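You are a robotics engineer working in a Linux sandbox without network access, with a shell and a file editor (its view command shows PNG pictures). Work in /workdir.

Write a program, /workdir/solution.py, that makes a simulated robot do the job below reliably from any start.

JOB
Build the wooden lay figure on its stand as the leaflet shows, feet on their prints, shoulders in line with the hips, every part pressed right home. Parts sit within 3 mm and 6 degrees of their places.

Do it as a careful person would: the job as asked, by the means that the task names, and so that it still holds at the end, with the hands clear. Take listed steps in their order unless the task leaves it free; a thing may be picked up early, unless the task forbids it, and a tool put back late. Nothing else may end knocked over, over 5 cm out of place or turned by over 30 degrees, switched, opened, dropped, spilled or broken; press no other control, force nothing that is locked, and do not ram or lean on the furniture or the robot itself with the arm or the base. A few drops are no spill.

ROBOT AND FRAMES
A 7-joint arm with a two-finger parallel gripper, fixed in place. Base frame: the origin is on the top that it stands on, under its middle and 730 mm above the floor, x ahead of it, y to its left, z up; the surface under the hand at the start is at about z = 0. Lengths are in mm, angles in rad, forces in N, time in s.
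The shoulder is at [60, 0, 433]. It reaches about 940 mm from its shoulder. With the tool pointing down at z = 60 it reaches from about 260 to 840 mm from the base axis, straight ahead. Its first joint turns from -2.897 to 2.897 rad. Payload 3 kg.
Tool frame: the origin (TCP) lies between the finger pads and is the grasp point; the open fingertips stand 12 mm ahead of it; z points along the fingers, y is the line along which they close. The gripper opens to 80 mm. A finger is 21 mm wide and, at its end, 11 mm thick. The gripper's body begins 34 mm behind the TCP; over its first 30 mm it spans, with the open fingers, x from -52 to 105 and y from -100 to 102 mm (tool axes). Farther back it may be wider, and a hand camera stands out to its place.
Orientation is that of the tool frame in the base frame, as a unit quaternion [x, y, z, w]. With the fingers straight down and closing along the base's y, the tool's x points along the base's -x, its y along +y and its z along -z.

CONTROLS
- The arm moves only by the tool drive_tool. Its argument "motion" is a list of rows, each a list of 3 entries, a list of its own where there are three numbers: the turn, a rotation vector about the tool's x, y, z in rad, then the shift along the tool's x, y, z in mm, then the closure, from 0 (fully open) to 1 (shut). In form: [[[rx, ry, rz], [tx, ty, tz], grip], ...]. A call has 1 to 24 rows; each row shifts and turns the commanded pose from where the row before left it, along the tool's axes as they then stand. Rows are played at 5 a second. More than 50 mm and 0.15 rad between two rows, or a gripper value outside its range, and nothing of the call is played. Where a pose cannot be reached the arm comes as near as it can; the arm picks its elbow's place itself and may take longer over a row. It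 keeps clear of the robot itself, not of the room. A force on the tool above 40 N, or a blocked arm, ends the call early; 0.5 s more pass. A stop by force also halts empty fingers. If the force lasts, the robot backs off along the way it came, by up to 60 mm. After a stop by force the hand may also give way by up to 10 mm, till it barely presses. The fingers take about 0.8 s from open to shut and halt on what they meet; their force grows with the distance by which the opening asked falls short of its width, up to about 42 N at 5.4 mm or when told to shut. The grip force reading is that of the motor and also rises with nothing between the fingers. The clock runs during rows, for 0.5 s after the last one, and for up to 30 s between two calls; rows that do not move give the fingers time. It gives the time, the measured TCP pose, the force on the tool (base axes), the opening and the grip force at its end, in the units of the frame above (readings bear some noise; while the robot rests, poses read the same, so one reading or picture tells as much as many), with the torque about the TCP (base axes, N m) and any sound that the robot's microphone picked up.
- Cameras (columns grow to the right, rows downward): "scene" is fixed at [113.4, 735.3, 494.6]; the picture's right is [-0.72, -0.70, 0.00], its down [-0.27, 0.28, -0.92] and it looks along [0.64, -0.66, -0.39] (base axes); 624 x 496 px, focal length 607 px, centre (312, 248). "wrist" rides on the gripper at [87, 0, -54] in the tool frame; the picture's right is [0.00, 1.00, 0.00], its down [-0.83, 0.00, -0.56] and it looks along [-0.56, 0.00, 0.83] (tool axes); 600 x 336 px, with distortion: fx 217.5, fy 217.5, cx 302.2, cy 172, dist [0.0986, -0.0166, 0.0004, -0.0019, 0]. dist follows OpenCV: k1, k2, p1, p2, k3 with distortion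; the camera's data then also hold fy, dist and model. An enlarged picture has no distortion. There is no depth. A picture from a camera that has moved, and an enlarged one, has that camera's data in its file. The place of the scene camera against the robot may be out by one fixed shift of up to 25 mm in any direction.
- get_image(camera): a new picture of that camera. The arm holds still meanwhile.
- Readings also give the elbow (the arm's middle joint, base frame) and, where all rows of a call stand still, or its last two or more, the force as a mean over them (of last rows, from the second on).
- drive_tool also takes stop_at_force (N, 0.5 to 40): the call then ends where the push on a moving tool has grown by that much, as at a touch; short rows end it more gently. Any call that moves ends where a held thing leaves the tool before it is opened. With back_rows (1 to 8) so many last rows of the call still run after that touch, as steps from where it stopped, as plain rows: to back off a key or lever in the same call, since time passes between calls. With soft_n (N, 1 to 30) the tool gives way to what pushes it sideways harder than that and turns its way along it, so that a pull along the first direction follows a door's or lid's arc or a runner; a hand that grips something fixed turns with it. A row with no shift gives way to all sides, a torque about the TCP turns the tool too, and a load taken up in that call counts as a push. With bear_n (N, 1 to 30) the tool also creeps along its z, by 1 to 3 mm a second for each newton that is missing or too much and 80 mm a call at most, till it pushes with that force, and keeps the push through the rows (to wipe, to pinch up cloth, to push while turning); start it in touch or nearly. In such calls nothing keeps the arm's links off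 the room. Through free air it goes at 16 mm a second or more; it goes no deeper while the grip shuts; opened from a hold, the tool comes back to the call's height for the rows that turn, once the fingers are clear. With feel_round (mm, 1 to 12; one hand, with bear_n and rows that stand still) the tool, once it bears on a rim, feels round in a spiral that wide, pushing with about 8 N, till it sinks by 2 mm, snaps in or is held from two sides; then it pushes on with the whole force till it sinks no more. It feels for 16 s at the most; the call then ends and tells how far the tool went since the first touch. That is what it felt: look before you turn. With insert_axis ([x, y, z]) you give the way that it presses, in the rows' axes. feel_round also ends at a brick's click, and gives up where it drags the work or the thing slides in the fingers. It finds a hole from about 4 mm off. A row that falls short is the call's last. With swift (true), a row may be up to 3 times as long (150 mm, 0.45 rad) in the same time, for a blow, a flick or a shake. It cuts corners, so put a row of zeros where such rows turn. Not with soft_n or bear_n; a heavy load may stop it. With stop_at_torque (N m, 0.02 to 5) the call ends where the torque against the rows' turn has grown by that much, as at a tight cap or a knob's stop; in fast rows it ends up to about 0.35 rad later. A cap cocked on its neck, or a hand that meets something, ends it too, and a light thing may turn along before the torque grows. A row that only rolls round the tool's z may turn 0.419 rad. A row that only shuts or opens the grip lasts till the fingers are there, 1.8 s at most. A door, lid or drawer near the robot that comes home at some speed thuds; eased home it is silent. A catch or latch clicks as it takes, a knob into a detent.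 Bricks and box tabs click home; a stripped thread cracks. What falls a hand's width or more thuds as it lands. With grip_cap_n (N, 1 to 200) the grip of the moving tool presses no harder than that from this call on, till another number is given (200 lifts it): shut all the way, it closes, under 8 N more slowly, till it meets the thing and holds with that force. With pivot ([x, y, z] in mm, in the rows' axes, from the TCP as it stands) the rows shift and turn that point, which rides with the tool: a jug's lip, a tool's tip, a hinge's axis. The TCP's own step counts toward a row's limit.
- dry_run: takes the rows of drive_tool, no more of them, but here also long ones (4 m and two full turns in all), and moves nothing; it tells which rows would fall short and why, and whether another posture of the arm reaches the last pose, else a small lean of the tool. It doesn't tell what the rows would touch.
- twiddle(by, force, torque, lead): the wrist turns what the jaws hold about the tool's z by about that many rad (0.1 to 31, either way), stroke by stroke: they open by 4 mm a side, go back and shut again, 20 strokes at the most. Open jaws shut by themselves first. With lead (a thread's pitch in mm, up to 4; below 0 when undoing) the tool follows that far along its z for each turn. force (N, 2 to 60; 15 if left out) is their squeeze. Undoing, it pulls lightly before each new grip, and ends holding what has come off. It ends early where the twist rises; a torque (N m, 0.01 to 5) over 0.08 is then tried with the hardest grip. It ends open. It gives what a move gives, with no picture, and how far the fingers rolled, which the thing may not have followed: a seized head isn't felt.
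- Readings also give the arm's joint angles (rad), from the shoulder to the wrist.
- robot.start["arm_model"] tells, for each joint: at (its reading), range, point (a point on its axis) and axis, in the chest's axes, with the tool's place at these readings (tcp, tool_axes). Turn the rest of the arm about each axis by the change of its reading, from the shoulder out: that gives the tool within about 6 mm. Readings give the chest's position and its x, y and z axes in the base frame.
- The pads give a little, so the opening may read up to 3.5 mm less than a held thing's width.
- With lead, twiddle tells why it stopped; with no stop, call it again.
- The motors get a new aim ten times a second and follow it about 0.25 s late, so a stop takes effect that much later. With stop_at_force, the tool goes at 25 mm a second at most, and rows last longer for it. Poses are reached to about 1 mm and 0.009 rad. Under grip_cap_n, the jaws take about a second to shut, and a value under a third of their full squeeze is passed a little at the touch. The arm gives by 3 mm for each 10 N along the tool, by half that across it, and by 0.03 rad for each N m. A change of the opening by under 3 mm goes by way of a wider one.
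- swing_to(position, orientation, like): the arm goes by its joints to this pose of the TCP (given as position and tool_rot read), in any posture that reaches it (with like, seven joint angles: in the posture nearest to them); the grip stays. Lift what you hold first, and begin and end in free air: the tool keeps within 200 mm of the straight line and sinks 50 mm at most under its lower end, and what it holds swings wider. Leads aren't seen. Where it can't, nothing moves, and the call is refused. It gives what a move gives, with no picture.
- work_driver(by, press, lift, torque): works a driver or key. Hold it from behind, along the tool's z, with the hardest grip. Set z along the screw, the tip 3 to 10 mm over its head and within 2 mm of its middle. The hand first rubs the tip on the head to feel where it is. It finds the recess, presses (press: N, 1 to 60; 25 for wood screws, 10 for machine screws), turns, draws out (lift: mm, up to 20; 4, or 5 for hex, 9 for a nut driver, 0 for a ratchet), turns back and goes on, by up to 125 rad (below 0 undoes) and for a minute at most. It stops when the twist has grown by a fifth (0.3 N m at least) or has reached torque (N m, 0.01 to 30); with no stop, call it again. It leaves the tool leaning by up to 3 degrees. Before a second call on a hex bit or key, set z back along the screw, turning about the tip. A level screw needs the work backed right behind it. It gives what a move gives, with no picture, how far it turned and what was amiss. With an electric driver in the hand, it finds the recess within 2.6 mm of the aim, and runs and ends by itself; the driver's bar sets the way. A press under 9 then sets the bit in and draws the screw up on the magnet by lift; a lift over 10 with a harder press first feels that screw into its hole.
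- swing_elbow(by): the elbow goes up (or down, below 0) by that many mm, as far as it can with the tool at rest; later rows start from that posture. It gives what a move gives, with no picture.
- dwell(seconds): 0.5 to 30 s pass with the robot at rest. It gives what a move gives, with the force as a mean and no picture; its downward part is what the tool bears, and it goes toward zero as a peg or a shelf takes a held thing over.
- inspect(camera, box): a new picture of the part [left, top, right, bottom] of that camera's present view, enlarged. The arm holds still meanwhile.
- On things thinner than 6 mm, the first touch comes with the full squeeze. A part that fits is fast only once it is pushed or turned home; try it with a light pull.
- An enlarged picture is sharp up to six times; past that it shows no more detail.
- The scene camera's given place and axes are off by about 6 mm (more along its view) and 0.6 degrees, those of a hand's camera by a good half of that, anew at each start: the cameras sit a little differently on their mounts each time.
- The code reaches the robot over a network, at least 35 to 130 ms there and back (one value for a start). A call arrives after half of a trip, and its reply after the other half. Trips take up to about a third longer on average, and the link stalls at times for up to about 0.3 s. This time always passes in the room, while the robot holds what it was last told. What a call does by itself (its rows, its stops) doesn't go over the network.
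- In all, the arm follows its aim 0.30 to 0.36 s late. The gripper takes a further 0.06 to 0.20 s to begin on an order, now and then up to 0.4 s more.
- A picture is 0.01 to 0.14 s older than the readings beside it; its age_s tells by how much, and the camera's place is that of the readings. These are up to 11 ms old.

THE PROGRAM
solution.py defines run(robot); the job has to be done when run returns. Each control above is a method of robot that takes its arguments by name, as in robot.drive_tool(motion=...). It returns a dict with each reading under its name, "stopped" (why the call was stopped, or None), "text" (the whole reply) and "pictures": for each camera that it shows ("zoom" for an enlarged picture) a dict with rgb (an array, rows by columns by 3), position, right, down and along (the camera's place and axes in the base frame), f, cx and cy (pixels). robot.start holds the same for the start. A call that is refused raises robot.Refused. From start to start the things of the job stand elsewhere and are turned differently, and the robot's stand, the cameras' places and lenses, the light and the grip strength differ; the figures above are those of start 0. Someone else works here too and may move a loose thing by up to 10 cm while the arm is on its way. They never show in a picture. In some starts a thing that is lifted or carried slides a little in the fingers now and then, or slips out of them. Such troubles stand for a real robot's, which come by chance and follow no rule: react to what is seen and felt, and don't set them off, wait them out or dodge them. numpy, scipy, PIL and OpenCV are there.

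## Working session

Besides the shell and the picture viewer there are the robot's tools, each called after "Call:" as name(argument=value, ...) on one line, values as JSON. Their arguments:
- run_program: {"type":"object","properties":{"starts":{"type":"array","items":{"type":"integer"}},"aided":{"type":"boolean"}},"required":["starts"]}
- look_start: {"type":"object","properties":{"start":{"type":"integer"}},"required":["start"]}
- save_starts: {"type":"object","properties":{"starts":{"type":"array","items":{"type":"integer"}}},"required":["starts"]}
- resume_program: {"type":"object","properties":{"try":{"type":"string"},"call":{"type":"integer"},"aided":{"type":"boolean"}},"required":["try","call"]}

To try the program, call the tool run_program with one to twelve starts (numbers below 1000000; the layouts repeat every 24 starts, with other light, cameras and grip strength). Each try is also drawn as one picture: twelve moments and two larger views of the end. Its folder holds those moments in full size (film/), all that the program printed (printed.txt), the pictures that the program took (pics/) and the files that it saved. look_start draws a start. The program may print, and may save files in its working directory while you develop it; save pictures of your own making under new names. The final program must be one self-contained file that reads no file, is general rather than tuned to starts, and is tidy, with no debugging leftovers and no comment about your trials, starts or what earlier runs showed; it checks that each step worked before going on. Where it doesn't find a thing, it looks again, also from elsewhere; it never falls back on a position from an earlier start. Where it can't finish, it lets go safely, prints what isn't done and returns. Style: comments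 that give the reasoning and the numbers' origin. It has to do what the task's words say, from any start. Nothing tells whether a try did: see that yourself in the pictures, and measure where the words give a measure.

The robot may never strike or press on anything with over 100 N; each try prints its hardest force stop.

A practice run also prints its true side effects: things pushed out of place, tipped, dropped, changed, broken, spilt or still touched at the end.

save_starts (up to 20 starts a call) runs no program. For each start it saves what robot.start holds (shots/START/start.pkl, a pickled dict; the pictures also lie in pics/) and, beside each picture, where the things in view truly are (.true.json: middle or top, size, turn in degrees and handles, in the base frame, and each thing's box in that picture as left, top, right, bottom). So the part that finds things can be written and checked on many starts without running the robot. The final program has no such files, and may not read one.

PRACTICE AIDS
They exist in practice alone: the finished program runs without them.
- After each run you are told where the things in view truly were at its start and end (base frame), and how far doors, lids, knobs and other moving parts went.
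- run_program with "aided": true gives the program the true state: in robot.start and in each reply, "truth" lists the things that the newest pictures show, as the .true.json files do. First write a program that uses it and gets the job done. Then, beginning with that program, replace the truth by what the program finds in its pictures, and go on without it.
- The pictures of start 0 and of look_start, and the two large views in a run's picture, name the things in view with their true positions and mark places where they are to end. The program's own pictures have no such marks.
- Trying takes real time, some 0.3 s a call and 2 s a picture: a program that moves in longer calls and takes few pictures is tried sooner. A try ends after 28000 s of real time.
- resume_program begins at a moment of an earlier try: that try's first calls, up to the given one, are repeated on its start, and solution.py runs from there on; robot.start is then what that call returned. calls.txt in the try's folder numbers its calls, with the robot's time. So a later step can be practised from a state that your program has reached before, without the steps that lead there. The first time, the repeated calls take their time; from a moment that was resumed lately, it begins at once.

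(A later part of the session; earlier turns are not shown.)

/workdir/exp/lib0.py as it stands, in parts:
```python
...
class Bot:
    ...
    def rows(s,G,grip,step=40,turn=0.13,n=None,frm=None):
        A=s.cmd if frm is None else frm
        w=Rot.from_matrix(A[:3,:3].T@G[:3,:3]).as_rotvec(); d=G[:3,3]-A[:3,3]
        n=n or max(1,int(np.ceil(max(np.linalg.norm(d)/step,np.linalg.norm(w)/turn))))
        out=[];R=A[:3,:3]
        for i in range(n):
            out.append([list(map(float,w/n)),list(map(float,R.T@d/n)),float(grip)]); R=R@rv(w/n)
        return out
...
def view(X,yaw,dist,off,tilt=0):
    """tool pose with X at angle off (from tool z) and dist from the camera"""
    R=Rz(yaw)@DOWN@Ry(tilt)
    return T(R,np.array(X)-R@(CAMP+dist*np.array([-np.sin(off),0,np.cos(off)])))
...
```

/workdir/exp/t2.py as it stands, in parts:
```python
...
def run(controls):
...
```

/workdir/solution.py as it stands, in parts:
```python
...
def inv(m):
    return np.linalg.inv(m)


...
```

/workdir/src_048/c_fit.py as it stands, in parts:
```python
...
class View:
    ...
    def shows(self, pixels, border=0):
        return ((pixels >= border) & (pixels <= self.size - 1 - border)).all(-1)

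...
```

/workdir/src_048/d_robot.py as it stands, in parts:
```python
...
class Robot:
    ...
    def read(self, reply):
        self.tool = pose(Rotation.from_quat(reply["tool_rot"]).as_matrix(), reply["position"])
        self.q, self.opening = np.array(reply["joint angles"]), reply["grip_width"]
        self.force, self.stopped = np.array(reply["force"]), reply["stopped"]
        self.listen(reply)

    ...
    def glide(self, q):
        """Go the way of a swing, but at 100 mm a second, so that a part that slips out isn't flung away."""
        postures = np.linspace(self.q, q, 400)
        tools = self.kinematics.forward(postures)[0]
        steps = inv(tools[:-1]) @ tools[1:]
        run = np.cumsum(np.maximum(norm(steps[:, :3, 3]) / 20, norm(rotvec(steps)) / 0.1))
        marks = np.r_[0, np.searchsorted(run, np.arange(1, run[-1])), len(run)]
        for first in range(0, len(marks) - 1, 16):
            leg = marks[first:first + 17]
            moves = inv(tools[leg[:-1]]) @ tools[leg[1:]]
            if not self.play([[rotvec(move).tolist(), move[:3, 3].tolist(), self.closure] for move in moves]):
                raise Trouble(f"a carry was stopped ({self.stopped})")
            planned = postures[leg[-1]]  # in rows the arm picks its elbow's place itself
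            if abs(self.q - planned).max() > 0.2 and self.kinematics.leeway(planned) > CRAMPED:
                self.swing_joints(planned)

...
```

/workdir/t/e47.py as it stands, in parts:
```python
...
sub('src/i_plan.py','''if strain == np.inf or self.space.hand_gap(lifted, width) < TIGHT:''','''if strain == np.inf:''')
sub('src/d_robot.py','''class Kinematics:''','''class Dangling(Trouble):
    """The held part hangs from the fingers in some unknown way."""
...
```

```bash
cd /workdir && cat src/c_fit.py
```

```text
# ---------------------------------------------------------------------------
# Fitting shapes to the edges in pictures.
# ---------------------------------------------------------------------------
class View:
    """A picture without distortion, with the camera's pose and the robot's state at that moment."""

    def __init__(self, name, picture, eye, tool, opening, links=()):
        self.name, self.eye, self.tool, self.opening, self.links = name, eye, tool, opening, links
        self.rgb = np.asarray(picture["rgb"], np.uint8)
        self.f = picture["f"]
        self.middle = np.array([picture["cx"], picture["cy"]]) - 0.5  # pixel centres at whole numbers
        self.size = np.array(self.rgb.shape[1::-1])

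    @cached_property
    def smooth(self):
        return cv2.GaussianBlur(self.rgb.astype(np.float32), (0, 0), 0.7)

    def project(self, points):
        local = apply(inv(self.eye), points)
        return self.f * local[..., :2] / np.maximum(local[..., 2:], 1) + self.middle

    def shows(self, pixels, border=0):
        return ((pixels >= border) & (pixels <= self.size - 1 - border)).all(-1)

    def grain(self, point):
        """The size of a pixel at the point, in mm."""
        return apply(inv(self.eye), point)[2] / self.f

    def rays(self, pixels):
        flat = (np.asarray(pixels) - self.middle) / self.f
        return np.concatenate([flat, np.ones_like(flat[..., :1])], -1) @ self.eye[:3, :3].T

    def on_level(self, pixels, z):
        rays = self.rays(pixels)
        return self.eye[:3, 3] + rays * (z - self.eye[2, 3]) / np.minimum(rays[..., 2:], -1e-3)

    def draw(self, shape, where, stuffs=(LIGHT, DARK, STEEL), mask=None):
        """The shape's silhouette as a mask."""
        mask = np.zeros(self.rgb.shape[:2], np.uint8) if mask is None else mask
        blocks = [b for b, stuff in shape.blocks if stuff in stuffs]
        if blocks:
            pixels = np.clip(self.project(apply(where, np.concatenate(blocks))), -3e4, 3e4)
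            for corners in np.split((pixels * 8).astype(np.int32), np.cumsum([len(b) for b in blocks])[:-1]):
                cv2.fillConvexPoly(mask, cv2.convexHull(corners), 1, shift=3)
        return mask

    def edges_across(self, pixels, normals, reach, stuff):
        """The four best edges on a line of +-reach pixels through each point: (offsets, strengths 0..1)."""
        along = np.arange(-reach - 2, reach + 3)
        sideways = normals[:, ::-1] * [1, -1]
        colours = 0
        for aside in (-1.5, 0, 1.5):
            at = (pixels + aside * sideways)[:, None] + along[:, None] * normals[:, None]
            colours = colours + cv2.remap(self.smooth, at.astype(np.float32), None, cv2.INTER_LINEAR,
                                          borderMode=cv2.BORDER_REPLICATE) / 3
        light, warmth = colours.mean(2), colours[..., 0] - colours[..., 2]
        level = ndimage.uniform_filter1d(light, 9, axis=1)[:, 1:-1] + 25
        fall = warmth[:, :-2] - warmth[:, 2:]
        # Wood is warmer than nearly all that lies behind it, so a rise in warmth counts for less there.
        fall = np.where((stuff <= DARK)[:, None] & (fall < 0), 0.5 * fall, fall)
        slope = np.hypot(light[:, :-2] - light[:, 2:], 1.2 * fall) / level
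        before, here, after = slope[:, :-2], slope[:, 1:-1], slope[:, 2:]
        peaks = np.where((here >= before) & (here > after), here, 0)
        best = np.argsort(-peaks, 1)[:, :4]
        before, here, after, peak = (np.take_along_axis(v, best, 1) for v in (before, here, after, peaks))
        between = np.clip(0.5 * (before - after) / np.minimum(before - 2 * here + after, -1e-9), -0.5, 0.5)
        # A contrast of 8 % counts half: about that of the mat's grid lines; the parts' outlines have 30 % or more.
        return best - reach + between, peak ** 2 / (peak ** 2 + 0.08 ** 2) * np.sqrt(peak / (
            peak.max(1, keepdims=True) + 1e-9))


class Body:
    """A shape with a pose in the base frame or, when held, in the tool frame.

    `doubt` says how far the pose may be off: three shifts and three turns, in the axes `about`.
    """

    def __init__(self, shape, where, doubt=(5, 5, 5, 0.2, 0.2, 0.2), held=False, about=np.eye(4)):
        self.shape, self.pose, self.held = shape, where.copy(), held
        self.doubt, self.about, self.expected = np.array(doubt, float), about, where.copy()
        self.support, self.spread, self.seen = 0.0, self.doubt, 0

    def place_in(self, view):
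        return view.tool @ self.pose if self.held else self.pose


def hidden(view, points, blockers):
    """Which points lie behind one of the blockers, each a shape with its pose."""
    eye, result = view.eye[:3, 3], np.zeros(len(points), bool)
    sight = unit(points - eye)
    for shape, place in blockers:
        if norm(np.cross(sight, apply(place, shape.centre) - eye)).min(initial=1e9) < shape.radius:
            back = inv(place)
            result |= shape.hides(apply(back, eye), apply(back, points))
    return result


def outline_in(view, body, blockers, most=140):
    """The body's visible edge points: own coordinates, pixels, outward normals, weights and stuff."""
    where = body.place_in(view)
    own_eye = apply(inv(where), view.eye[:3, 3])
    k, lengths, rim = body.shape.outline(own_eye)
    points = apply(where, body.shape.points[k])
    pixels = view.project(points)
    run = np.cumsum(lengths * view.shows(pixels, 3))
    keep = np.unique(np.searchsorted(run, np.arange(0.5, most if run[-1] else 0) * run[-1] / most))  # evenly spread
    keep = keep[~body.shape.hides(own_eye, body.shape.points[k[keep]]) & ~hidden(view, points[keep], blockers)]
    k, rim, points, pixels = k[keep], rim[keep], points[keep], pixels[keep]
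    tangents = unit(view.project(points + 0.1 * body.shape.tangents[k] @ where[:3, :3].T) - pixels)
    normals = tangents[:, ::-1] * [1, -1]
    outward = view.project(points + 0.1 * (body.shape.left[k] + body.shape.right[k]) @ where[:3, :3].T) - pixels
    normals *= np.where((normals * outward).sum(1) < 0, -1, 1)[:, None]
    stuff = np.where(rim, body.shape.stuff[k], MARK)
    return body.shape.points[k], pixels, normals, np.where(rim, 1.0, 0.35), stuff


def fit(bodies, views, searches, others=(), cameras=None):
    """Move the bodies till their outlines lie on edges in all the views.

    `searches` gives, round by round, how many mm to look to either side. `others` only hide things.
    `cameras` maps a camera's name to the doubt in its own pose; the corrections found are returned.
    """
    cameras = cameras or {}
    names, first_view = list(cameras), 6 * (len(bodies) + len(cameras))
    fixes = {name: np.eye(4) for name in names}
    # Each view may also be displaced by the noise of the pose readings, about 0.1 mm.
    doubts = np.concatenate([b.doubt for b in bodies] + [cameras[n] for n in names] + [[0.12] * 2 * len(views)])
    prior = np.diag(1 / doubts ** 2)
    for search in searches:
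        rows, offsets, strengths, weights, owners, grain = [], [], [], [], [], []
        for v, view in enumerate(views):
            hand = hand_blockers(view)
            for b, body in enumerate(bodies):
                blockers = hand + [(o.shape, o.place_in(view)) for o in [*bodies, *others] if o is not body]
                own, pixels, normals, weight, stuff = outline_in(view, body, blockers)
                if len(own) < 5:
                    continue
                to_camera = inv(view.eye) @ body.place_in(view)
                x = apply(to_camera, own)
                mm = x[:, 2].mean() / view.f  # mm per pixel
                offset, strength = view.edges_across(pixels, normals, int(np.clip(search / mm, 2, 40)) + 1, stuff)
                push = np.c_[normals, -(normals * x[:, :2]).sum(1) / x[:, 2]] * (view.f * mm / x[:, 2:])
                row = np.zeros((len(own), len(doubts)))
                own_push = push @ (to_camera @ body.about)[:3, :3]
                row[:, 6 * b:6 * b + 6] = np.c_[own_push, np.cross(apply(inv(body.about), own), own_push)]
                if view.name in cameras:
                    c = 6 * (len(bodies) + names.index(view.name))
                    row[:, c:c + 6] = -np.c_[push, np.cross(x, push)]
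                if not (body.held and view.name == "wrist"):
                    row[:, first_view + 2 * v:first_view + 2 * v + 2] = normals
                rows.append(row), offsets.append(offset * mm), strengths.append(strength), weights.append(weight)
                owners.append(np.full(len(own), b)), grain.append(np.full(len(own), np.hypot(0.12, 0.7 * mm)))
        if not rows:
            break
        rows, offsets, strengths, weights, owners, grain = map(
            np.concatenate, (rows, offsets, strengths, weights, owners, grain))
        so_far = np.concatenate([unstep(inv(b.expected @ b.about) @ b.pose @ b.about) for b in bodies]
                                + [unstep(fixes[n]) for n in names] + [np.zeros(2 * len(views))])
        change = np.zeros(len(doubts))
        # Every edge near a point pulls on it; the window narrows so that the consistent ones win.
        for width in np.geomspace(0.6 * search, 0.15 * search, 8):
            width = np.maximum(width, grain)
            near = strengths * np.exp(-0.5 * ((offsets - (rows @ change)[:, None]) / width[:, None]) ** 2)
            total = near.sum(1) + 1e-9
            # Neighbouring points err together: about four of them tell as much as one.
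            pull = weights * total / (total + 0.25) / (4 * width ** 2)
            info = rows.T @ (rows * pull[:, None]) + prior
            change = np.linalg.solve(info, rows.T @ (pull * (near * offsets).sum(1) / total) - prior @ so_far)
        miss = (offsets - (rows @ change)[:, None]) / (1.6 * grain[:, None])
        agree = (strengths * np.exp(-0.5 * miss ** 2)).max(1)
        spread = np.sqrt(np.diag(np.linalg.inv(info)))
        for b, body in enumerate(bodies):
            body.pose = body.pose @ body.about @ step(change[6 * b:6 * b + 6]) @ inv(body.about)
            mine = weights * (owners == b)
            body.seen, body.spread = mine.sum(), spread[6 * b:6 * b + 6]
            body.support = (mine * agree).sum() / (mine.sum() + 5)
        for n, name in enumerate(names):
            fix = step(change[6 * (len(bodies) + n):][:6])
            fixes[name] = fixes[name] @ fix
            for view in views:
                if view.name == name:
                    view.eye = view.eye @ fix
    return fixes
```

```bash
cd /workdir && grep -n "spread" solution.py exp/t2.py | cut -c1-140; python3 - <<'E'
from t.edit import *
sub('src/c_fit.py',"self.support, self.spread, self.seen = 0.0, self.doubt, 0","self.support, self.seen = 0.0, 0.0  # the share of its outline that lies on edges, and how many points show")
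sub('src/c_fit.py',"        spread = np.sqrt(np.diag(np.linalg.inv(info)))\n","")
sub('src/c_fit.py',"""            body.seen, body.spread = mine.sum(), spread[6 * b:6 * b + 6]
            body.support = (mine * agree).sum() / (mine.sum() + 5)
""","""            body.support, body.seen = (mine * agree).sum() / (mine.sum() + 5), mine.sum()
""")
s=open('src/c_fit.py').read().replace("""    run = np.cumsum(lengths * view.shows(pixels, 3))
    keep = np.unique(np.searchsorted(run, np.arange(0.5, most if run[-1] else 0) * run[-1] / most))  # evenly spread""","""    arc = np.cumsum(lengths * view.shows(pixels, 3))
    keep = np.unique(np.searchsorted(arc, np.arange(0.5, most if arc[-1] else 0) * arc[-1] / most))  # evenly spread""");open('src/c_fit.py','w').write(s)
s=open('src/d_robot.py').read().replace("        run = np.cumsum(np.maximum","        rows = np.cumsum(np.maximum").replace("np.searchsorted(run, np.arange(1, run[-1])), len(run)]","np.searchsorted(rows, np.arange(1, rows[-1])), len(rows)]");open('src/d_robot.py','w').write(s)
E
./build.sh && python3 t/lint.py && python3 -m pyflakes solution.py 2>&1 | head
```

```text
solution.py:469:        self.support, self.spread, self.seen = 0.0, self.doubt, 0
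solution.py:494:    keep = np.unique(np.searchsorted(run, np.arange(0.5, most if run[-1] else 0) * run[-1] / most))  # evenly spread
solution.py:559:        spread = np.sqrt(np.diag(np.linalg.inv(info)))
solution.py:563:            body.seen, body.spread = mine.sum(), spread[6 * b:6 * b + 6]
solution.py:788:            spread = min(flat @ flat, 2.5)  # that of the wrist picture's corners
solution.py:789:            middle = lens["f"] * flat * (1 + k1 * spread + k2 * spread ** 2) + [lens["cx"], lens["cy"]]
2224 solution.py
unused ['run']
2219 def run(robot):
python3.13: No module named pyflakes
```

Call:
run_program(starts=[1001,1002,1003,1004,1005,1006,1007,1008,1009,1010])

```text
start 1001: the program ran to its end; ended at 2879 s after 1568 calls; force stops 0; side effects: fig foot0 on the floor; picture: runs/049_start1001/film.png
truly, at the start (base frame, mm): wooden pelvis middle [248.0, 161.0, 27.0], turned -156.0 degrees; wooden arm middle [401.0, 245.0, 15.0], turned -85.0 degrees; wooden arm middle [434.0, 172.0, 73.0], turned 45.0 degrees; wooden foot middle [611.0, 631.0, 23.0], turned -121.0 degrees; wooden shin middle [629.0, 285.0, 41.0], turned 19.0 degrees; wooden thigh middle [508.0, 218.0, 45.0], turned 122.0 degrees; wooden foot middle [349.0, 387.0, 23.0], turned -99.0 degrees; wooden shin middle [344.0, 293.0, 41.0], turned -132.0 degrees; wooden thigh middle [683.0, 522.0, 45.0], turned -163.0 degrees; waist ball middle [434.0, 49.0, 17.0], turned 42.0 degrees; wooden chest middle [579.0, 417.0, 35.0], turned 91.0 degrees; neck piece middle [448.0, 426.0, 21.0], turned 178.0 degrees; egg-shaped head middle [602.0, 479.0, 25.0], turned -139.0 degrees; figure stand middle [481.0, 339.0, 23.0], turned -135.0 degrees; lay figure work mat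 middle [474.0, 346.0, 59.0], turned -135.0 degrees; lay figure leaflet middle [694.0, 160.0, 133.0], turned -136.0 degrees
truly, at the end (base frame, mm): wooden pelvis middle [248.0, 161.0, 27.0], turned -156.0 degrees; wooden arm middle [401.0, 245.0, 15.0], turned -85.0 degrees; wooden arm middle [434.0, 172.0, 73.0], turned 45.0 degrees; wooden shin middle [629.0, 285.0, 41.0], turned 19.0 degrees; wooden thigh middle [508.0, 218.0, 45.0], turned 122.0 degrees; wooden foot middle [484.0, 356.0, 43.0], turned -135.0 degrees; wooden shin middle [344.0, 293.0, 41.0], turned -132.0 degrees; wooden thigh middle [683.0, 522.0, 45.0], turned -163.0 degrees; waist ball middle [434.0, 49.0, 17.0], turned 42.0 degrees; wooden chest middle [578.0, 417.0, 35.0], turned 91.0 degrees; neck piece middle [448.0, 426.0, 21.0], turned 178.0 degrees; egg-shaped head middle [602.0, 479.0, 25.0], turned -139.0 degrees
Setback: a carry was stopped (stopped in row 3: the held thing left the tool; the commanded pose is now the measured one).
Setback: no foot is to be seen.
Setback: no foot is to be seen.
Setback: no foot is to be seen.
Setback: no foot is to be seen.
Setback: no foot is to be seen.
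Setback: no foot is to be seen.
Setback: no foot is to be seen.
Setback: no foot is to be seen.
Setback: no foot is to be seen.
Setback: no foot is to be seen.
Setback: no foot is to be seen.
Setback: no foot is to be seen.
Setback: no foot is to be seen.
Setback: no foot is to be seen.
Setback: no foot is to be seen.
Setback: no foot is to be seen.
Setback: no foot is to be seen.
Setback: no foot is to be seen.
Setback: no foot is to be seen.
Setback: no foot is to be seen.
Setback: no foot is to be seen.
Setback: no foot is to be seen.
Setback: no foot is to be seen.
Setback: no foot is to be seen.
Not done: foot, shin, shin, thigh, thigh, pelvis, waist, chest, arm, arm, neck, head not on the figure.

start 1002: the program ran to its end; ended at 827 s after 530 calls; force stops 0; side effects: none; picture: runs/049_start1002/film.png
truly, at the start (base frame, mm): wooden pelvis middle [340.0, 83.0, 27.0], turned -12.0 degrees; wooden arm middle [402.0, -35.0, 73.0], turned -180.0 degrees; wooden arm middle [478.0, -35.0, 73.0], turned 0.0 degrees; wooden foot middle [825.0, 181.0, 23.0], turned 50.0 degrees; wooden shin middle [734.0, -56.0, 41.0], turned -155.0 degrees; wooden thigh middle [590.0, -61.0, 45.0], turned -39.0 degrees; wooden foot middle [651.0, 135.0, 23.0], turned -91.0 degrees; wooden shin middle [698.0, 241.0, 33.0], turned -29.0 degrees; wooden thigh middle [647.0, -39.0, 45.0], turned 28.0 degrees; waist ball middle [350.0, -99.0, 22.0], turned -58.0 degrees; wooden chest middle [531.0, 207.0, 35.0], turned 67.0 degrees; neck piece middle [343.0, 131.0, 21.0], turned 163.0 degrees; egg-shaped head middle [898.0, 132.0, 25.0], turned 146.0 degrees; figure stand middle [630.0, 50.0, 23.0], turned 180.0 degrees; lay figure work mat middle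 [630.0, 60.0, 59.0], turned -180.0 degrees; lay figure leaflet middle [612.0, -237.0, 133.0], turned -179.0 degrees
truly, at the end (base frame, mm): wooden pelvis middle [631.0, 51.0, 187.0], turned 0.0 degrees; wooden arm middle [593.0, 51.0, 213.0], turned 180.0 degrees; wooden arm middle [669.0, 51.0, 213.0], turned 0.0 degrees; wooden foot middle [645.0, 60.0, 43.0], turned 180.0 degrees; wooden shin middle [616.0, 51.0, 81.0], turned 19.0 degrees; wooden thigh middle [645.0, 51.0, 141.0], turned 17.0 degrees; wooden foot middle [616.0, 60.0, 43.0], turned 180.0 degrees; wooden shin middle [645.0, 51.0, 81.0], turned -56.0 degrees; wooden thigh middle [616.0, 51.0, 141.0], turned -74.0 degrees; waist ball middle [631.0, 51.0, 210.0], turned -159.0 degrees; wooden chest middle [631.0, 51.0, 240.0], turned 0.0 degrees; neck piece middle [631.0, 51.0, 271.0], turned 172.0 degrees; egg-shaped head middle [631.0, 51.0, 290.0], turned 158.0 degrees; lay figure leaflet middle [612.0, -237.0, 133.0], turned -179.0 degrees; figure stand middle [631.0, 51.0, 23.0], turned 180.0 degrees; lay figure work mat middle [630.0, 60.0, 59.0], turned -180.0 degrees
The figure is built.

start 1003: the program ran to its end; ended at 841 s after 539 calls; force stops 0; side effects: none; picture: runs/049_start1003/film.png
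truly, at the start (base frame, mm): wooden pelvis middle [680.0, -8.0, 27.0], turned -69.0 degrees; wooden arm middle [402.0, 15.0, 73.0], turned -180.0 degrees; wooden arm middle [478.0, 15.0, 73.0], turned 0.0 degrees; wooden foot middle [824.0, 297.0, 19.0], turned -158.0 degrees; wooden shin middle [777.0, 267.0, 41.0], turned -143.0 degrees; wooden thigh middle [819.0, 75.0, 45.0], turned 143.0 degrees; wooden foot middle [580.0, 199.0, 23.0], turned 38.0 degrees; wooden shin middle [579.0, 249.0, 41.0], turned -26.0 degrees; wooden thigh middle [890.0, 72.0, 45.0], turned 49.0 degrees; waist ball middle [280.0, 228.0, 14.0], turned -91.0 degrees; wooden chest middle [739.0, 193.0, 35.0], turned 163.0 degrees; neck piece middle [378.0, 243.0, 21.0], turned 105.0 degrees; egg-shaped head middle [515.0, -38.0, 25.0], turned 65.0 degrees; figure stand middle [630.0, 100.0, 23.0], turned 180.0 degrees; lay figure work mat middle [630.0, 110.0, 59.0], turned -180.0 degrees; lay figure leaflet middle [615.0, -197.0, 133.0], turned 175.0 degrees
truly, at the end (base frame, mm): wooden pelvis middle [630.0, 100.0, 187.0], turned 0.0 degrees; wooden arm middle [592.0, 100.0, 213.0], turned -180.0 degrees; wooden arm middle [668.0, 101.0, 213.0], turned 0.0 degrees; wooden foot middle [644.0, 110.0, 43.0], turned -179.0 degrees; wooden shin middle [644.0, 100.0, 81.0], turned 27.0 degrees; wooden thigh middle [615.0, 100.0, 141.0], turned -71.0 degrees; wooden foot middle [615.0, 110.0, 43.0], turned 180.0 degrees; wooden shin middle [615.0, 100.0, 81.0], turned -121.0 degrees; wooden thigh middle [644.0, 100.0, 141.0], turned -128.0 degrees; waist ball middle [630.0, 100.0, 210.0], turned 38.0 degrees; wooden chest middle [630.0, 100.0, 240.0], turned -180.0 degrees; neck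 piece middle [630.0, 100.0, 271.0], turned -158.0 degrees; egg-shaped head middle [630.0, 100.0, 291.0], turned -138.0 degrees
The figure is built.

start 1004: the program ran to its end; ended at 966 s after 546 calls; force stops 0; side effects: none; picture: runs/049_start1004/film.png
truly, at the start (base frame, mm): wooden pelvis middle [610.0, 270.0, 27.0], turned 47.0 degrees; wooden arm middle [352.0, 65.0, 73.0], turned -180.0 degrees; wooden arm middle [428.0, 65.0, 73.0], turned 0.0 degrees; wooden foot middle [869.0, 249.0, 23.0], turned 61.0 degrees; wooden shin middle [589.0, 340.0, 33.0], turned 0.0 degrees; wooden thigh middle [779.0, 112.0, 45.0], turned 147.0 degrees; wooden foot middle [755.0, 281.0, 23.0], turned -86.0 degrees; wooden shin middle [802.0, 218.0, 41.0], turned 55.0 degrees; wooden thigh middle [796.0, 322.0, 45.0], turned 144.0 degrees; waist ball middle [343.0, 133.0, 22.0], turned 58.0 degrees; wooden chest middle [685.0, 91.0, 35.0], turned -64.0 degrees; neck piece middle [281.0, 308.0, 21.0], turned 93.0 degrees; egg-shaped head middle [479.0, 105.0, 25.0], turned -48.0 degrees
truly, at the end (base frame, mm): wooden pelvis middle [580.0, 150.0, 187.0], turned 0.0 degrees; wooden arm middle [542.0, 150.0, 213.0], turned -180.0 degrees; wooden arm middle [618.0, 150.0, 213.0], turned 0.0 degrees; wooden foot middle [565.0, 160.0, 43.0], turned -179.0 degrees; wooden shin middle [566.0, 150.0, 81.0], turned 44.0 degrees; wooden thigh middle [566.0, 150.0, 141.0], turned -5.0 degrees; wooden foot middle [595.0, 160.0, 43.0], turned -179.0 degrees; wooden shin middle [595.0, 150.0, 81.0], turned -169.0 degrees; wooden thigh middle [595.0, 150.0, 141.0], turned -39.0 degrees; waist ball middle [580.0, 150.0, 210.0], turned 64.0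 degrees; wooden chest middle [580.0, 150.0, 240.0], turned 0.0 degrees; neck piece middle [580.0, 150.0, 271.0], turned -34.0 degrees; egg-shaped head middle [580.0, 150.0, 291.0], turned 47.0 degrees
The figure is built.

start 1005: the program ran to its end; ended at 849 s after 534 calls; force stops 0; side effects: none; picture: runs/049_start1005/film.png
truly, at the start (base frame, mm): wooden pelvis middle [531.0, -432.0, 27.0], turned 140.0 degrees; wooden arm middle [260.0, -238.0, 73.0], turned 135.0 degrees; wooden arm middle [313.0, -292.0, 73.0], turned -45.0 degrees; wooden foot middle [520.0, -246.0, 23.0], turned 59.0 degrees; wooden shin middle [603.0, -362.0, 41.0], turned -154.0 degrees; wooden thigh middle [605.0, -305.0, 45.0], turned 146.0 degrees; wooden foot middle [584.0, -603.0, 23.0], turned 171.0 degrees; wooden shin middle [355.0, -414.0, 41.0], turned 66.0 degrees; wooden thigh middle [317.0, -362.0, 45.0], turned -65.0 degrees; waist ball middle [407.0, -266.0, 22.0], turned -49.0 degrees; wooden chest middle [658.0, -441.0, 35.0], turned 104.0 degrees; neck piece middle [328.0, -254.0, 21.0], turned -79.0 degrees; egg-shaped head middle [591.0, -249.0, 25.0], turned -126.0 degrees
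truly, at the end (base frame, mm): wooden pelvis middle [482.0, -339.0, 187.0], turned 136.0 degrees; wooden arm middle [455.0, -312.0, 213.0], turned 135.0 degrees; wooden arm middle [508.0, -367.0, 213.0], turned -45.0 degrees; wooden foot middle [478.0, -323.0, 43.0], turned 134.0 degrees; wooden shin middle [471.0, -329.0, 81.0], turned 17.0 degrees; wooden thigh middle [492.0, -350.0, 141.0], turned 9.0 degrees; wooden foot middle [498.0, -343.0, 43.0], turned 136.0 degrees; wooden shin middle [492.0, -350.0, 81.0], turned 98.0 degrees; wooden thigh middle [471.0, -329.0, 141.0], turned -84.0 degrees; waist ball middle [482.0, -339.0, 210.0], turned -55.0 degrees; wooden chest middle [482.0, -339.0, 240.0], turned 135.0 degrees; neck piece middle [482.0, -339.0, 271.0], turned -159.0 degrees; egg-shaped head middle [481.0, -339.0, 291.0], turned 176.0 degrees; figure stand middle [481.0, -339.0, 23.0], turned 135.0 degrees; lay figure work mat middle [488.0, -332.0, 59.0], turned 135.0 degrees
The figure is built.

start 1006: the program ran to its end; ended at 881 s after 550 calls; force stops 0; side effects: none; picture: runs/049_start1006/film.png
truly, at the start (base frame, mm): wooden pelvis middle [776.0, 185.0, 27.0], turned -93.0 degrees; wooden arm middle [352.0, 15.0, 73.0], turned -180.0 degrees; wooden arm middle [428.0, 15.0, 73.0], turned 0.0 degrees; wooden foot middle [605.0, 233.0, 23.0], turned 110.0 degrees; wooden shin middle [672.0, 44.0, 41.0], turned 51.0 degrees; wooden thigh middle [737.0, 112.0, 45.0], turned 58.0 degrees; wooden foot middle [515.0, 299.0, 15.0], turned -4.0 degrees; wooden shin middle [879.0, 59.0, 41.0], turned 139.0 degrees; wooden thigh middle [629.0, -21.0, 45.0], turned 70.0 degrees; waist ball middle [461.0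, 194.0, 22.0], turned 120.0 degrees; wooden chest middle [678.0, 257.0, 35.0], turned -114.0 degrees; neck piece middle [394.0, 81.0, 21.0], turned -5.0 degrees; egg-shaped head middle [812.0, 77.0, 25.0], turned -176.0 degrees; figure stand middle [580.0, 100.0, 23.0], turned 180.0 degrees; lay figure work mat middle [580.0, 110.0, 59.0], turned -180.0 degrees; lay figure leaflet middle [659.0, -181.0, 133.0], turned 179.0 degrees
truly, at the end (base frame, mm): wooden pelvis middle [580.0, 100.0, 187.0], turned 180.0 degrees; wooden arm middle [542.0, 100.0, 213.0], turned 179.0 degrees; wooden arm middle [618.0, 100.0, 213.0], turned -1.0 degrees; wooden foot middle [566.0, 110.0, 43.0], turned -180.0 degrees; wooden shin middle [595.0, 100.0, 81.0], turned 114.0 degrees; wooden thigh middle [595.0, 100.0, 141.0], turned 145.0 degrees; wooden foot middle [595.0, 109.0, 43.0], turned 180.0 degrees; wooden shin middle [566.0, 100.0, 81.0], turned -18.0 degrees; wooden thigh middle [566.0, 100.0, 141.0], turned -36.0 degrees; waist ball middle [580.0, 100.0, 210.0], turned -115.0 degrees; wooden chest middle [580.0, 100.0, 240.0], turned 179.0 degrees; neck piece middle [580.0, 100.0, 271.0], turned -110.0 degrees; egg-shaped head middle [580.0, 100.0, 291.0], turned -43.0 degrees; figure stand middle [580.0, 100.0, 23.0], turned 180.0 degrees; lay figure work mat middle [580.0, 110.0, 59.0], turned -180.0 degrees
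Setback: the foot isn't as it was seen.
The figure is built.

start 1007: the program ran to its end; ended at 796 s after 518 calls; force stops 0; side effects: none; picture: runs/049_start1007/film.png
truly, at the start (base frame, mm): wooden pelvis middle [696.0, 146.0, 27.0], turned -114.0 degrees; wooden arm middle [302.0, 15.0, 73.0], turned -180.0 degrees; wooden arm middle [378.0, 15.0, 73.0], turned 0.0 degrees; wooden foot middle [762.0, 272.0, 23.0], turned 90.0 degrees; wooden shin middle [653.0, 223.0, 41.0], turned 62.0 degrees; wooden thigh middle [747.0, -9.0, 45.0], turned 161.0 degrees; wooden foot middle [812.0, 180.0, 23.0], turned -110.0 degrees; wooden shin middle [423.0, 249.0, 41.0], turned 90.0 degrees; wooden thigh middle [423.0, 107.0, 45.0], turned 73.0 degrees; waist ball middle [345.0, 303.0, 14.0], turned 61.0 degrees; wooden chest middle [172.0, 103.0, 27.0], turned -170.0 degrees; neck piece middle [403.0, 301.0, 13.0], turned -119.0 degrees; egg-shaped head middle [638.0, 183.0, 25.0], turned 11.0 degrees; lay figure leaflet middle [456.0, -209.0, 133.0], turned 179.0 degrees; figure stand middle [530.0, 100.0, 23.0], turned 180.0 degrees; lay figure work mat middle [530.0, 110.0, 59.0], turned -180.0 degrees
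truly, at the end (base frame, mm): wooden pelvis middle [531.0, 101.0, 187.0], turned -180.0 degrees; wooden arm middle [493.0, 101.0, 213.0], turned 179.0 degrees; wooden arm middle [569.0, 100.0, 213.0], turned -1.0 degrees; wooden foot middle [545.0, 110.0, 43.0], turned -180.0 degrees; wooden shin middle [545.0, 100.0, 81.0], turned 62.0 degrees; wooden thigh middle [516.0, 100.0, 141.0], turned 159.0 degrees; wooden foot middle [516.0, 110.0, 43.0], turned -180.0 degrees; wooden shin middle [516.0, 100.0, 81.0], turned 52.0 degrees; wooden thigh middle [545.0, 100.0, 141.0], turned -11.0 degrees; waist ball middle [531.0, 101.0, 210.0], turned -31.0 degrees; wooden chest middle [531.0, 100.0, 240.0], turned 179.0 degrees; neck piece middle [531.0, 100.0, 271.0], turned 172.0 degrees; egg-shaped head middle [530.0, 100.0, 291.0], turned -35.0 degrees
The figure is built.

start 1008: the program ran to its end; ended at 903 s after 552 calls; force stops 0; side effects: none; picture: runs/049_start1008/film.png
truly, at the start (base frame, mm): wooden pelvis middle [754.0, 234.0, 27.0], turned 65.0 degrees; wooden arm middle [402.0, 15.0, 73.0], turned -180.0 degrees; wooden arm middle [478.0, 15.0, 73.0], turned 0.0 degrees; wooden foot middle [758.0, -22.0, 23.0], turned 158.0 degrees; wooden shin middle [678.0, 221.0, 41.0], turned -148.0 degrees; wooden thigh middle [784.0, 130.0, 45.0], turned 125.0 degrees; wooden foot middle [735.0, 92.0, 23.0], turned 71.0 degrees; wooden shin middle [573.0, 302.0, 33.0], turned -60.0 degrees; wooden thigh middle [641.0, 268.0, 45.0], turned 131.0 degrees; waist ball middle [439.0, 60.0, 22.0], turned -40.0 degrees; wooden chest middle [501.0, 203.0, 35.0], turned -27.0 degrees; neck piece middle [392.0, 72.0, 21.0], turned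 -83.0 degrees; egg-shaped head middle [872.0, 150.0, 25.0], turned 70.0 degrees; figure stand middle [630.0, 100.0, 23.0], turned 180.0 degrees; lay figure work mat middle [630.0, 110.0, 59.0], turned -180.0 degrees; lay figure leaflet middle [559.0, -201.0, 133.0], turned 178.0 degrees
truly, at the end (base frame, mm): wooden pelvis middle [630.0, 100.0, 187.0], turned 179.0 degrees; wooden arm middle [592.0, 100.0, 213.0], turned 179.0 degrees; wooden arm middle [668.0, 99.0, 213.0], turned -1.0 degrees; wooden foot middle [615.0, 109.0, 43.0], turned -179.0 degrees; wooden shin middle [645.0, 100.0, 81.0], turned 64.0 degrees; wooden thigh middle [645.0, 100.0, 141.0], turned 60.0 degrees; wooden foot middle [644.0, 109.0, 43.0], turned -180.0 degrees; wooden shin middle [615.0, 100.0, 81.0], turned -67.0 degrees; wooden thigh middle [615.0, 100.0, 141.0], turned 68.0 degrees; waist ball middle [630.0, 100.0, 210.0], turned -132.0 degrees; wooden chest middle [630.0, 100.0, 240.0], turned -1.0 degrees; neck piece middle [630.0, 100.0, 271.0], turned 179.0 degrees; egg-shaped head middle [630.0, 99.0, 291.0], turned -77.0 degrees; lay figure leaflet middle [559.0, -201.0, 133.0], turned 178.0 degrees
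The figure is built.

start 1009: the program ran to its end; ended at 1346 s after 735 calls; force stops 0; side effects: none; picture: runs/049_start1009/film.png
truly, at the start (base frame, mm): wooden pelvis middle [276.0, 198.0, 27.0], turned -125.0 degrees; wooden arm middle [380.0, 118.0, 73.0], turned -135.0 degrees; wooden arm middle [434.0, 172.0, 73.0], turned 45.0 degrees; wooden foot middle [656.0, 589.0, 23.0], turned 4.0 degrees; wooden shin middle [400.0, 426.0, 41.0], turned -18.0 degrees; wooden thigh middle [360.0, 365.0, 45.0], turned 32.0 degrees; wooden foot middle [441.0, 596.0, 8.0], turned -37.0 degrees; wooden shin middle [619.0, 525.0, 41.0], turned -145.0 degrees; wooden thigh middle [775.0, 445.0, 45.0], turned 166.0 degrees; waist ball middle [542.0, 204.0, 22.0], turned -19.0 degrees; wooden chest middle [310.0, 119.0, 35.0], turned -102.0 degrees; neck piece middle [351.0, 52.0, 21.0], turned -175.0 degrees; egg-shaped head middle [455.0, 440.0, 25.0], turned -176.0 degrees; lay figure leaflet middle [675.0, 109.0, 133.0], turned -139.0 degrees
truly, at the end (base frame, mm): wooden pelvis middle [481.0, 340.0, 187.0], turned -135.0 degrees; wooden arm middle [454.0, 314.0, 213.0], turned -136.0 degrees; wooden arm middle [509.0, 367.0, 213.0], turned 44.0 degrees; wooden foot middle [464.0, 337.0, 43.0], turned -136.0 degrees; wooden shin middle [471.0, 330.0, 81.0], turned 8.0 degrees; wooden thigh middle [471.0, 330.0, 141.0], turned -59.0 degrees; wooden foot middle [485.0, 357.0, 43.0], turned -135.0 degrees; wooden shin middle [492.0, 350.0, 81.0], turned 167.0 degrees; wooden thigh middle [492.0, 350.0, 141.0], turned -5.0 degrees; waist ball middle [481.0, 340.0, 210.0], turned -25.0 degrees; wooden chest middle [481.0,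 340.0, 240.0], turned -136.0 degrees; neck piece middle [481.0, 340.0, 271.0], turned -61.0 degrees; egg-shaped head middle [481.0, 340.0, 290.0], turned 135.0 degrees
Setback: a carry was stopped (stopped in row 16: the held thing left the tool; the commanded pose is now the measured one).
Setback: a move was stopped (stopped in row 8: the held thing left the tool; the commanded pose is now the measured one).
The figure is built.

start 1010: the program ran to its end; ended at 1011 s after 592 calls; force stops 0; side effects: none; picture: runs/049_start1010/film.png
truly, at the start (base frame, mm): wooden pelvis middle [251.0, 113.0, 24.0], turned 109.0 degrees; wooden arm middle [309.0, 189.0, 73.0], turned -135.0 degrees; wooden arm middle [423.0, 205.0, 14.0], turned 114.0 degrees; wooden foot middle [550.0, 674.0, 23.0], turned 138.0 degrees; wooden shin middle [371.0, 563.0, 41.0], turned -142.0 degrees; wooden thigh middle [653.0, 565.0, 45.0], turned -164.0 degrees; wooden foot middle [178.0, 424.0, 23.0], turned -82.0 degrees; wooden shin middle [407.0, 549.0, 41.0], turned -66.0 degrees; wooden thigh middle [502.0, 590.0, 45.0], turned -68.0 degrees; waist ball middle [242.0, 444.0, 22.0], turned 147.0 degrees; wooden chest middle [169.0, 303.0, 35.0], turned -7.0 degrees; neck piece middle [233.0, 335.0, 21.0], turned -35.0 degrees; egg-shaped head middle [272.0, 501.0, 25.0], turned 178.0 degrees
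truly, at the end (base frame, mm): wooden pelvis middle [411.0, 409.0, 187.0], turned 45.0 degrees; wooden arm middle [438.0, 436.0, 213.0], turned 45.0 degrees; wooden arm middle [384.0, 382.0, 213.0], turned -135.0 degrees; wooden foot middle [414.0, 427.0, 43.0], turned -135.0 degrees; wooden shin middle [421.0, 420.0, 81.0], turned -20.0 degrees; wooden thigh middle [421.0, 420.0, 141.0], turned 20.0 degrees; wooden foot middle [393.0, 406.0, 43.0], turned -135.0 degrees; wooden shin middle [400.0, 399.0, 81.0], turned -76.0 degrees; wooden thigh middle [400.0, 399.0, 141.0], turned 96.0 degrees; waist ball middle [411.0, 409.0, 210.0], turned -139.0 degrees; wooden chest middle [411.0, 409.0, 241.0], turned 45.0 degrees; neck piece middle [411.0, 409.0, 271.0], turned -155.0 degrees; egg-shaped head middle [411.0, 409.0, 290.0], turned 79.0 degrees; lay figure leaflet middle [593.0, 177.0, 133.0], turned -140.0 degrees
The figure is built.
```

```bash
cd /workdir && ls && wc -l solution.py src/*.py && python3 t/lint.py; ls runs | tail -15; cat src/*.py | diff - solution.py | head
```

```text
__pycache__
build.sh
dev.py
exp
ml.py
mont.py
mount10.npy
mount9.npy
pics
py
runs
shots
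show.sh
solution.py
src
src_032
src_040
src_047
src_048
src_bak1
start0
t
t_arm.py
t_bias.py
t_cal.py
t_cal2.py
t_prof.py
t_rect.py
t_shape.py
v
  2224 solution.py
   226 src/a_geom.py
   160 src/b_shapes.py
   183 src/c_fit.py
   228 src/d_robot.py
   178 src/e_space.py
    81 src/f_find.py
   214 src/g_parts.py
   352 src/h_world.py
   240 src/i_plan.py
   362 src/j_job.py
  4448 total
unused ['run']
2219 def run(robot):
048_start138
048_start139
048_start140
048_start141
048_start142
049_start1001
049_start1002
049_start1003
049_start1004
049_start1005
049_start1006
049_start1007
049_start1008
049_start1009
049_start1010
```

View /workdir/runs/049_start1001/film.png

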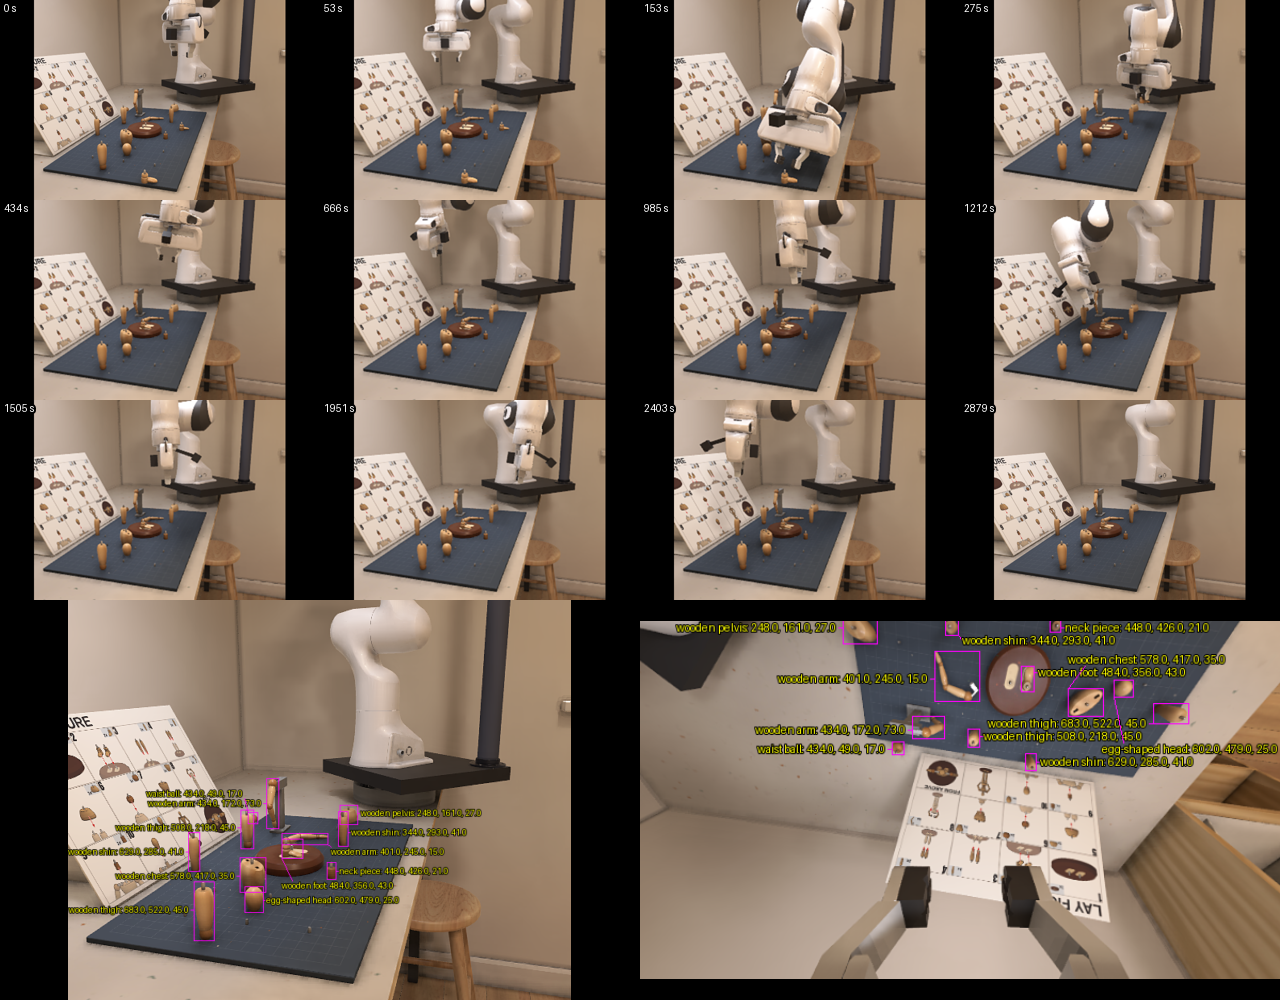

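```bash
cd /workdir && ls runs/049_start1001 && cat runs/049_start1001/printed.txt | head -20 && sed -n 20,75p runs/049_start1001/calls.txt | cut -c1-400
```

```text
calls.txt
film
film.png
pics
printed.txt
solution.py
Setback: a carry was stopped (stopped in row 3: the held thing left the tool; the commanded pose is now the measured one).
Setback: no foot is to be seen.
Setback: no foot is to be seen.
Setback: no foot is to be seen.
Setback: no foot is to be seen.
Setback: no foot is to be seen.
Setback: no foot is to be seen.
Setback: no foot is to be seen.
Setback: no foot is to be seen.
Setback: no foot is to be seen.
Setback: no foot is to be seen.
Setback: no foot is to be seen.
Setback: no foot is to be seen.
Setback: no foot is to be seen.
Setback: no foot is to be seen.
Setback: no foot is to be seen.
Setback: no foot is to be seen.
Setback: no foot is to be seen.
Setback: no foot is to be seen.
Setback: no foot is to be seen.
20 29.6 s inspect
21 31.3 s swing_to
22 31.3 s inspect
23 35.5 s swing_to
24 35.6 s inspect
25 38.4 s swing_to
26 38.4 s inspect
27 40.6 s swing_to
28 40.6 s inspect
29 42.0 s swing_to
30 42.1 s inspect
31 43.9 s swing_to
32 44.0 s inspect
33 46.3 s swing_to
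34 46.4 s inspect
35 49.0 s swing_to
36 49.0 s inspect
37 52.9 s swing_to
38 53.0 s inspect
39 56.0 s swing_to
40 56.1 s inspect
41 59.0 s swing_to
42 61.2 s swing_to
43 61.3 s inspect
44 64.4 s swing_to
45 64.5 s inspect
46 94.2 s swing_to
47 94.2 s inspect
48 97.3 s swing_to
49 97.4 s inspect
50 101.6 s swing_to
51 101.6 s inspect
52 105.2 s swing_to
53 105.2 s inspect
54 106.4 s swing_to
55 106.5 s inspect
56 108.1 s swing_to
57 109.3 s swing_to
58 109.3 s inspect
59 121.7 s inspect
60 121.8 s inspect
61 141.9 s drive_tool
62 144.5 s swing_to
63 148.4 s swing_to
64 148.5 s inspect
65 152.8 s drive_tool
66 152.8 s inspect
67 155.0 s drive_tool
68 156.1 s drive_tool
69 157.8 s drive_tool
70 159.1 s drive_tool
71 163.6 s drive_tool
72 163.7 s inspect
73 163.8 s inspect
74 168.5 s drive_tool
75 169.8 s swing_to
```

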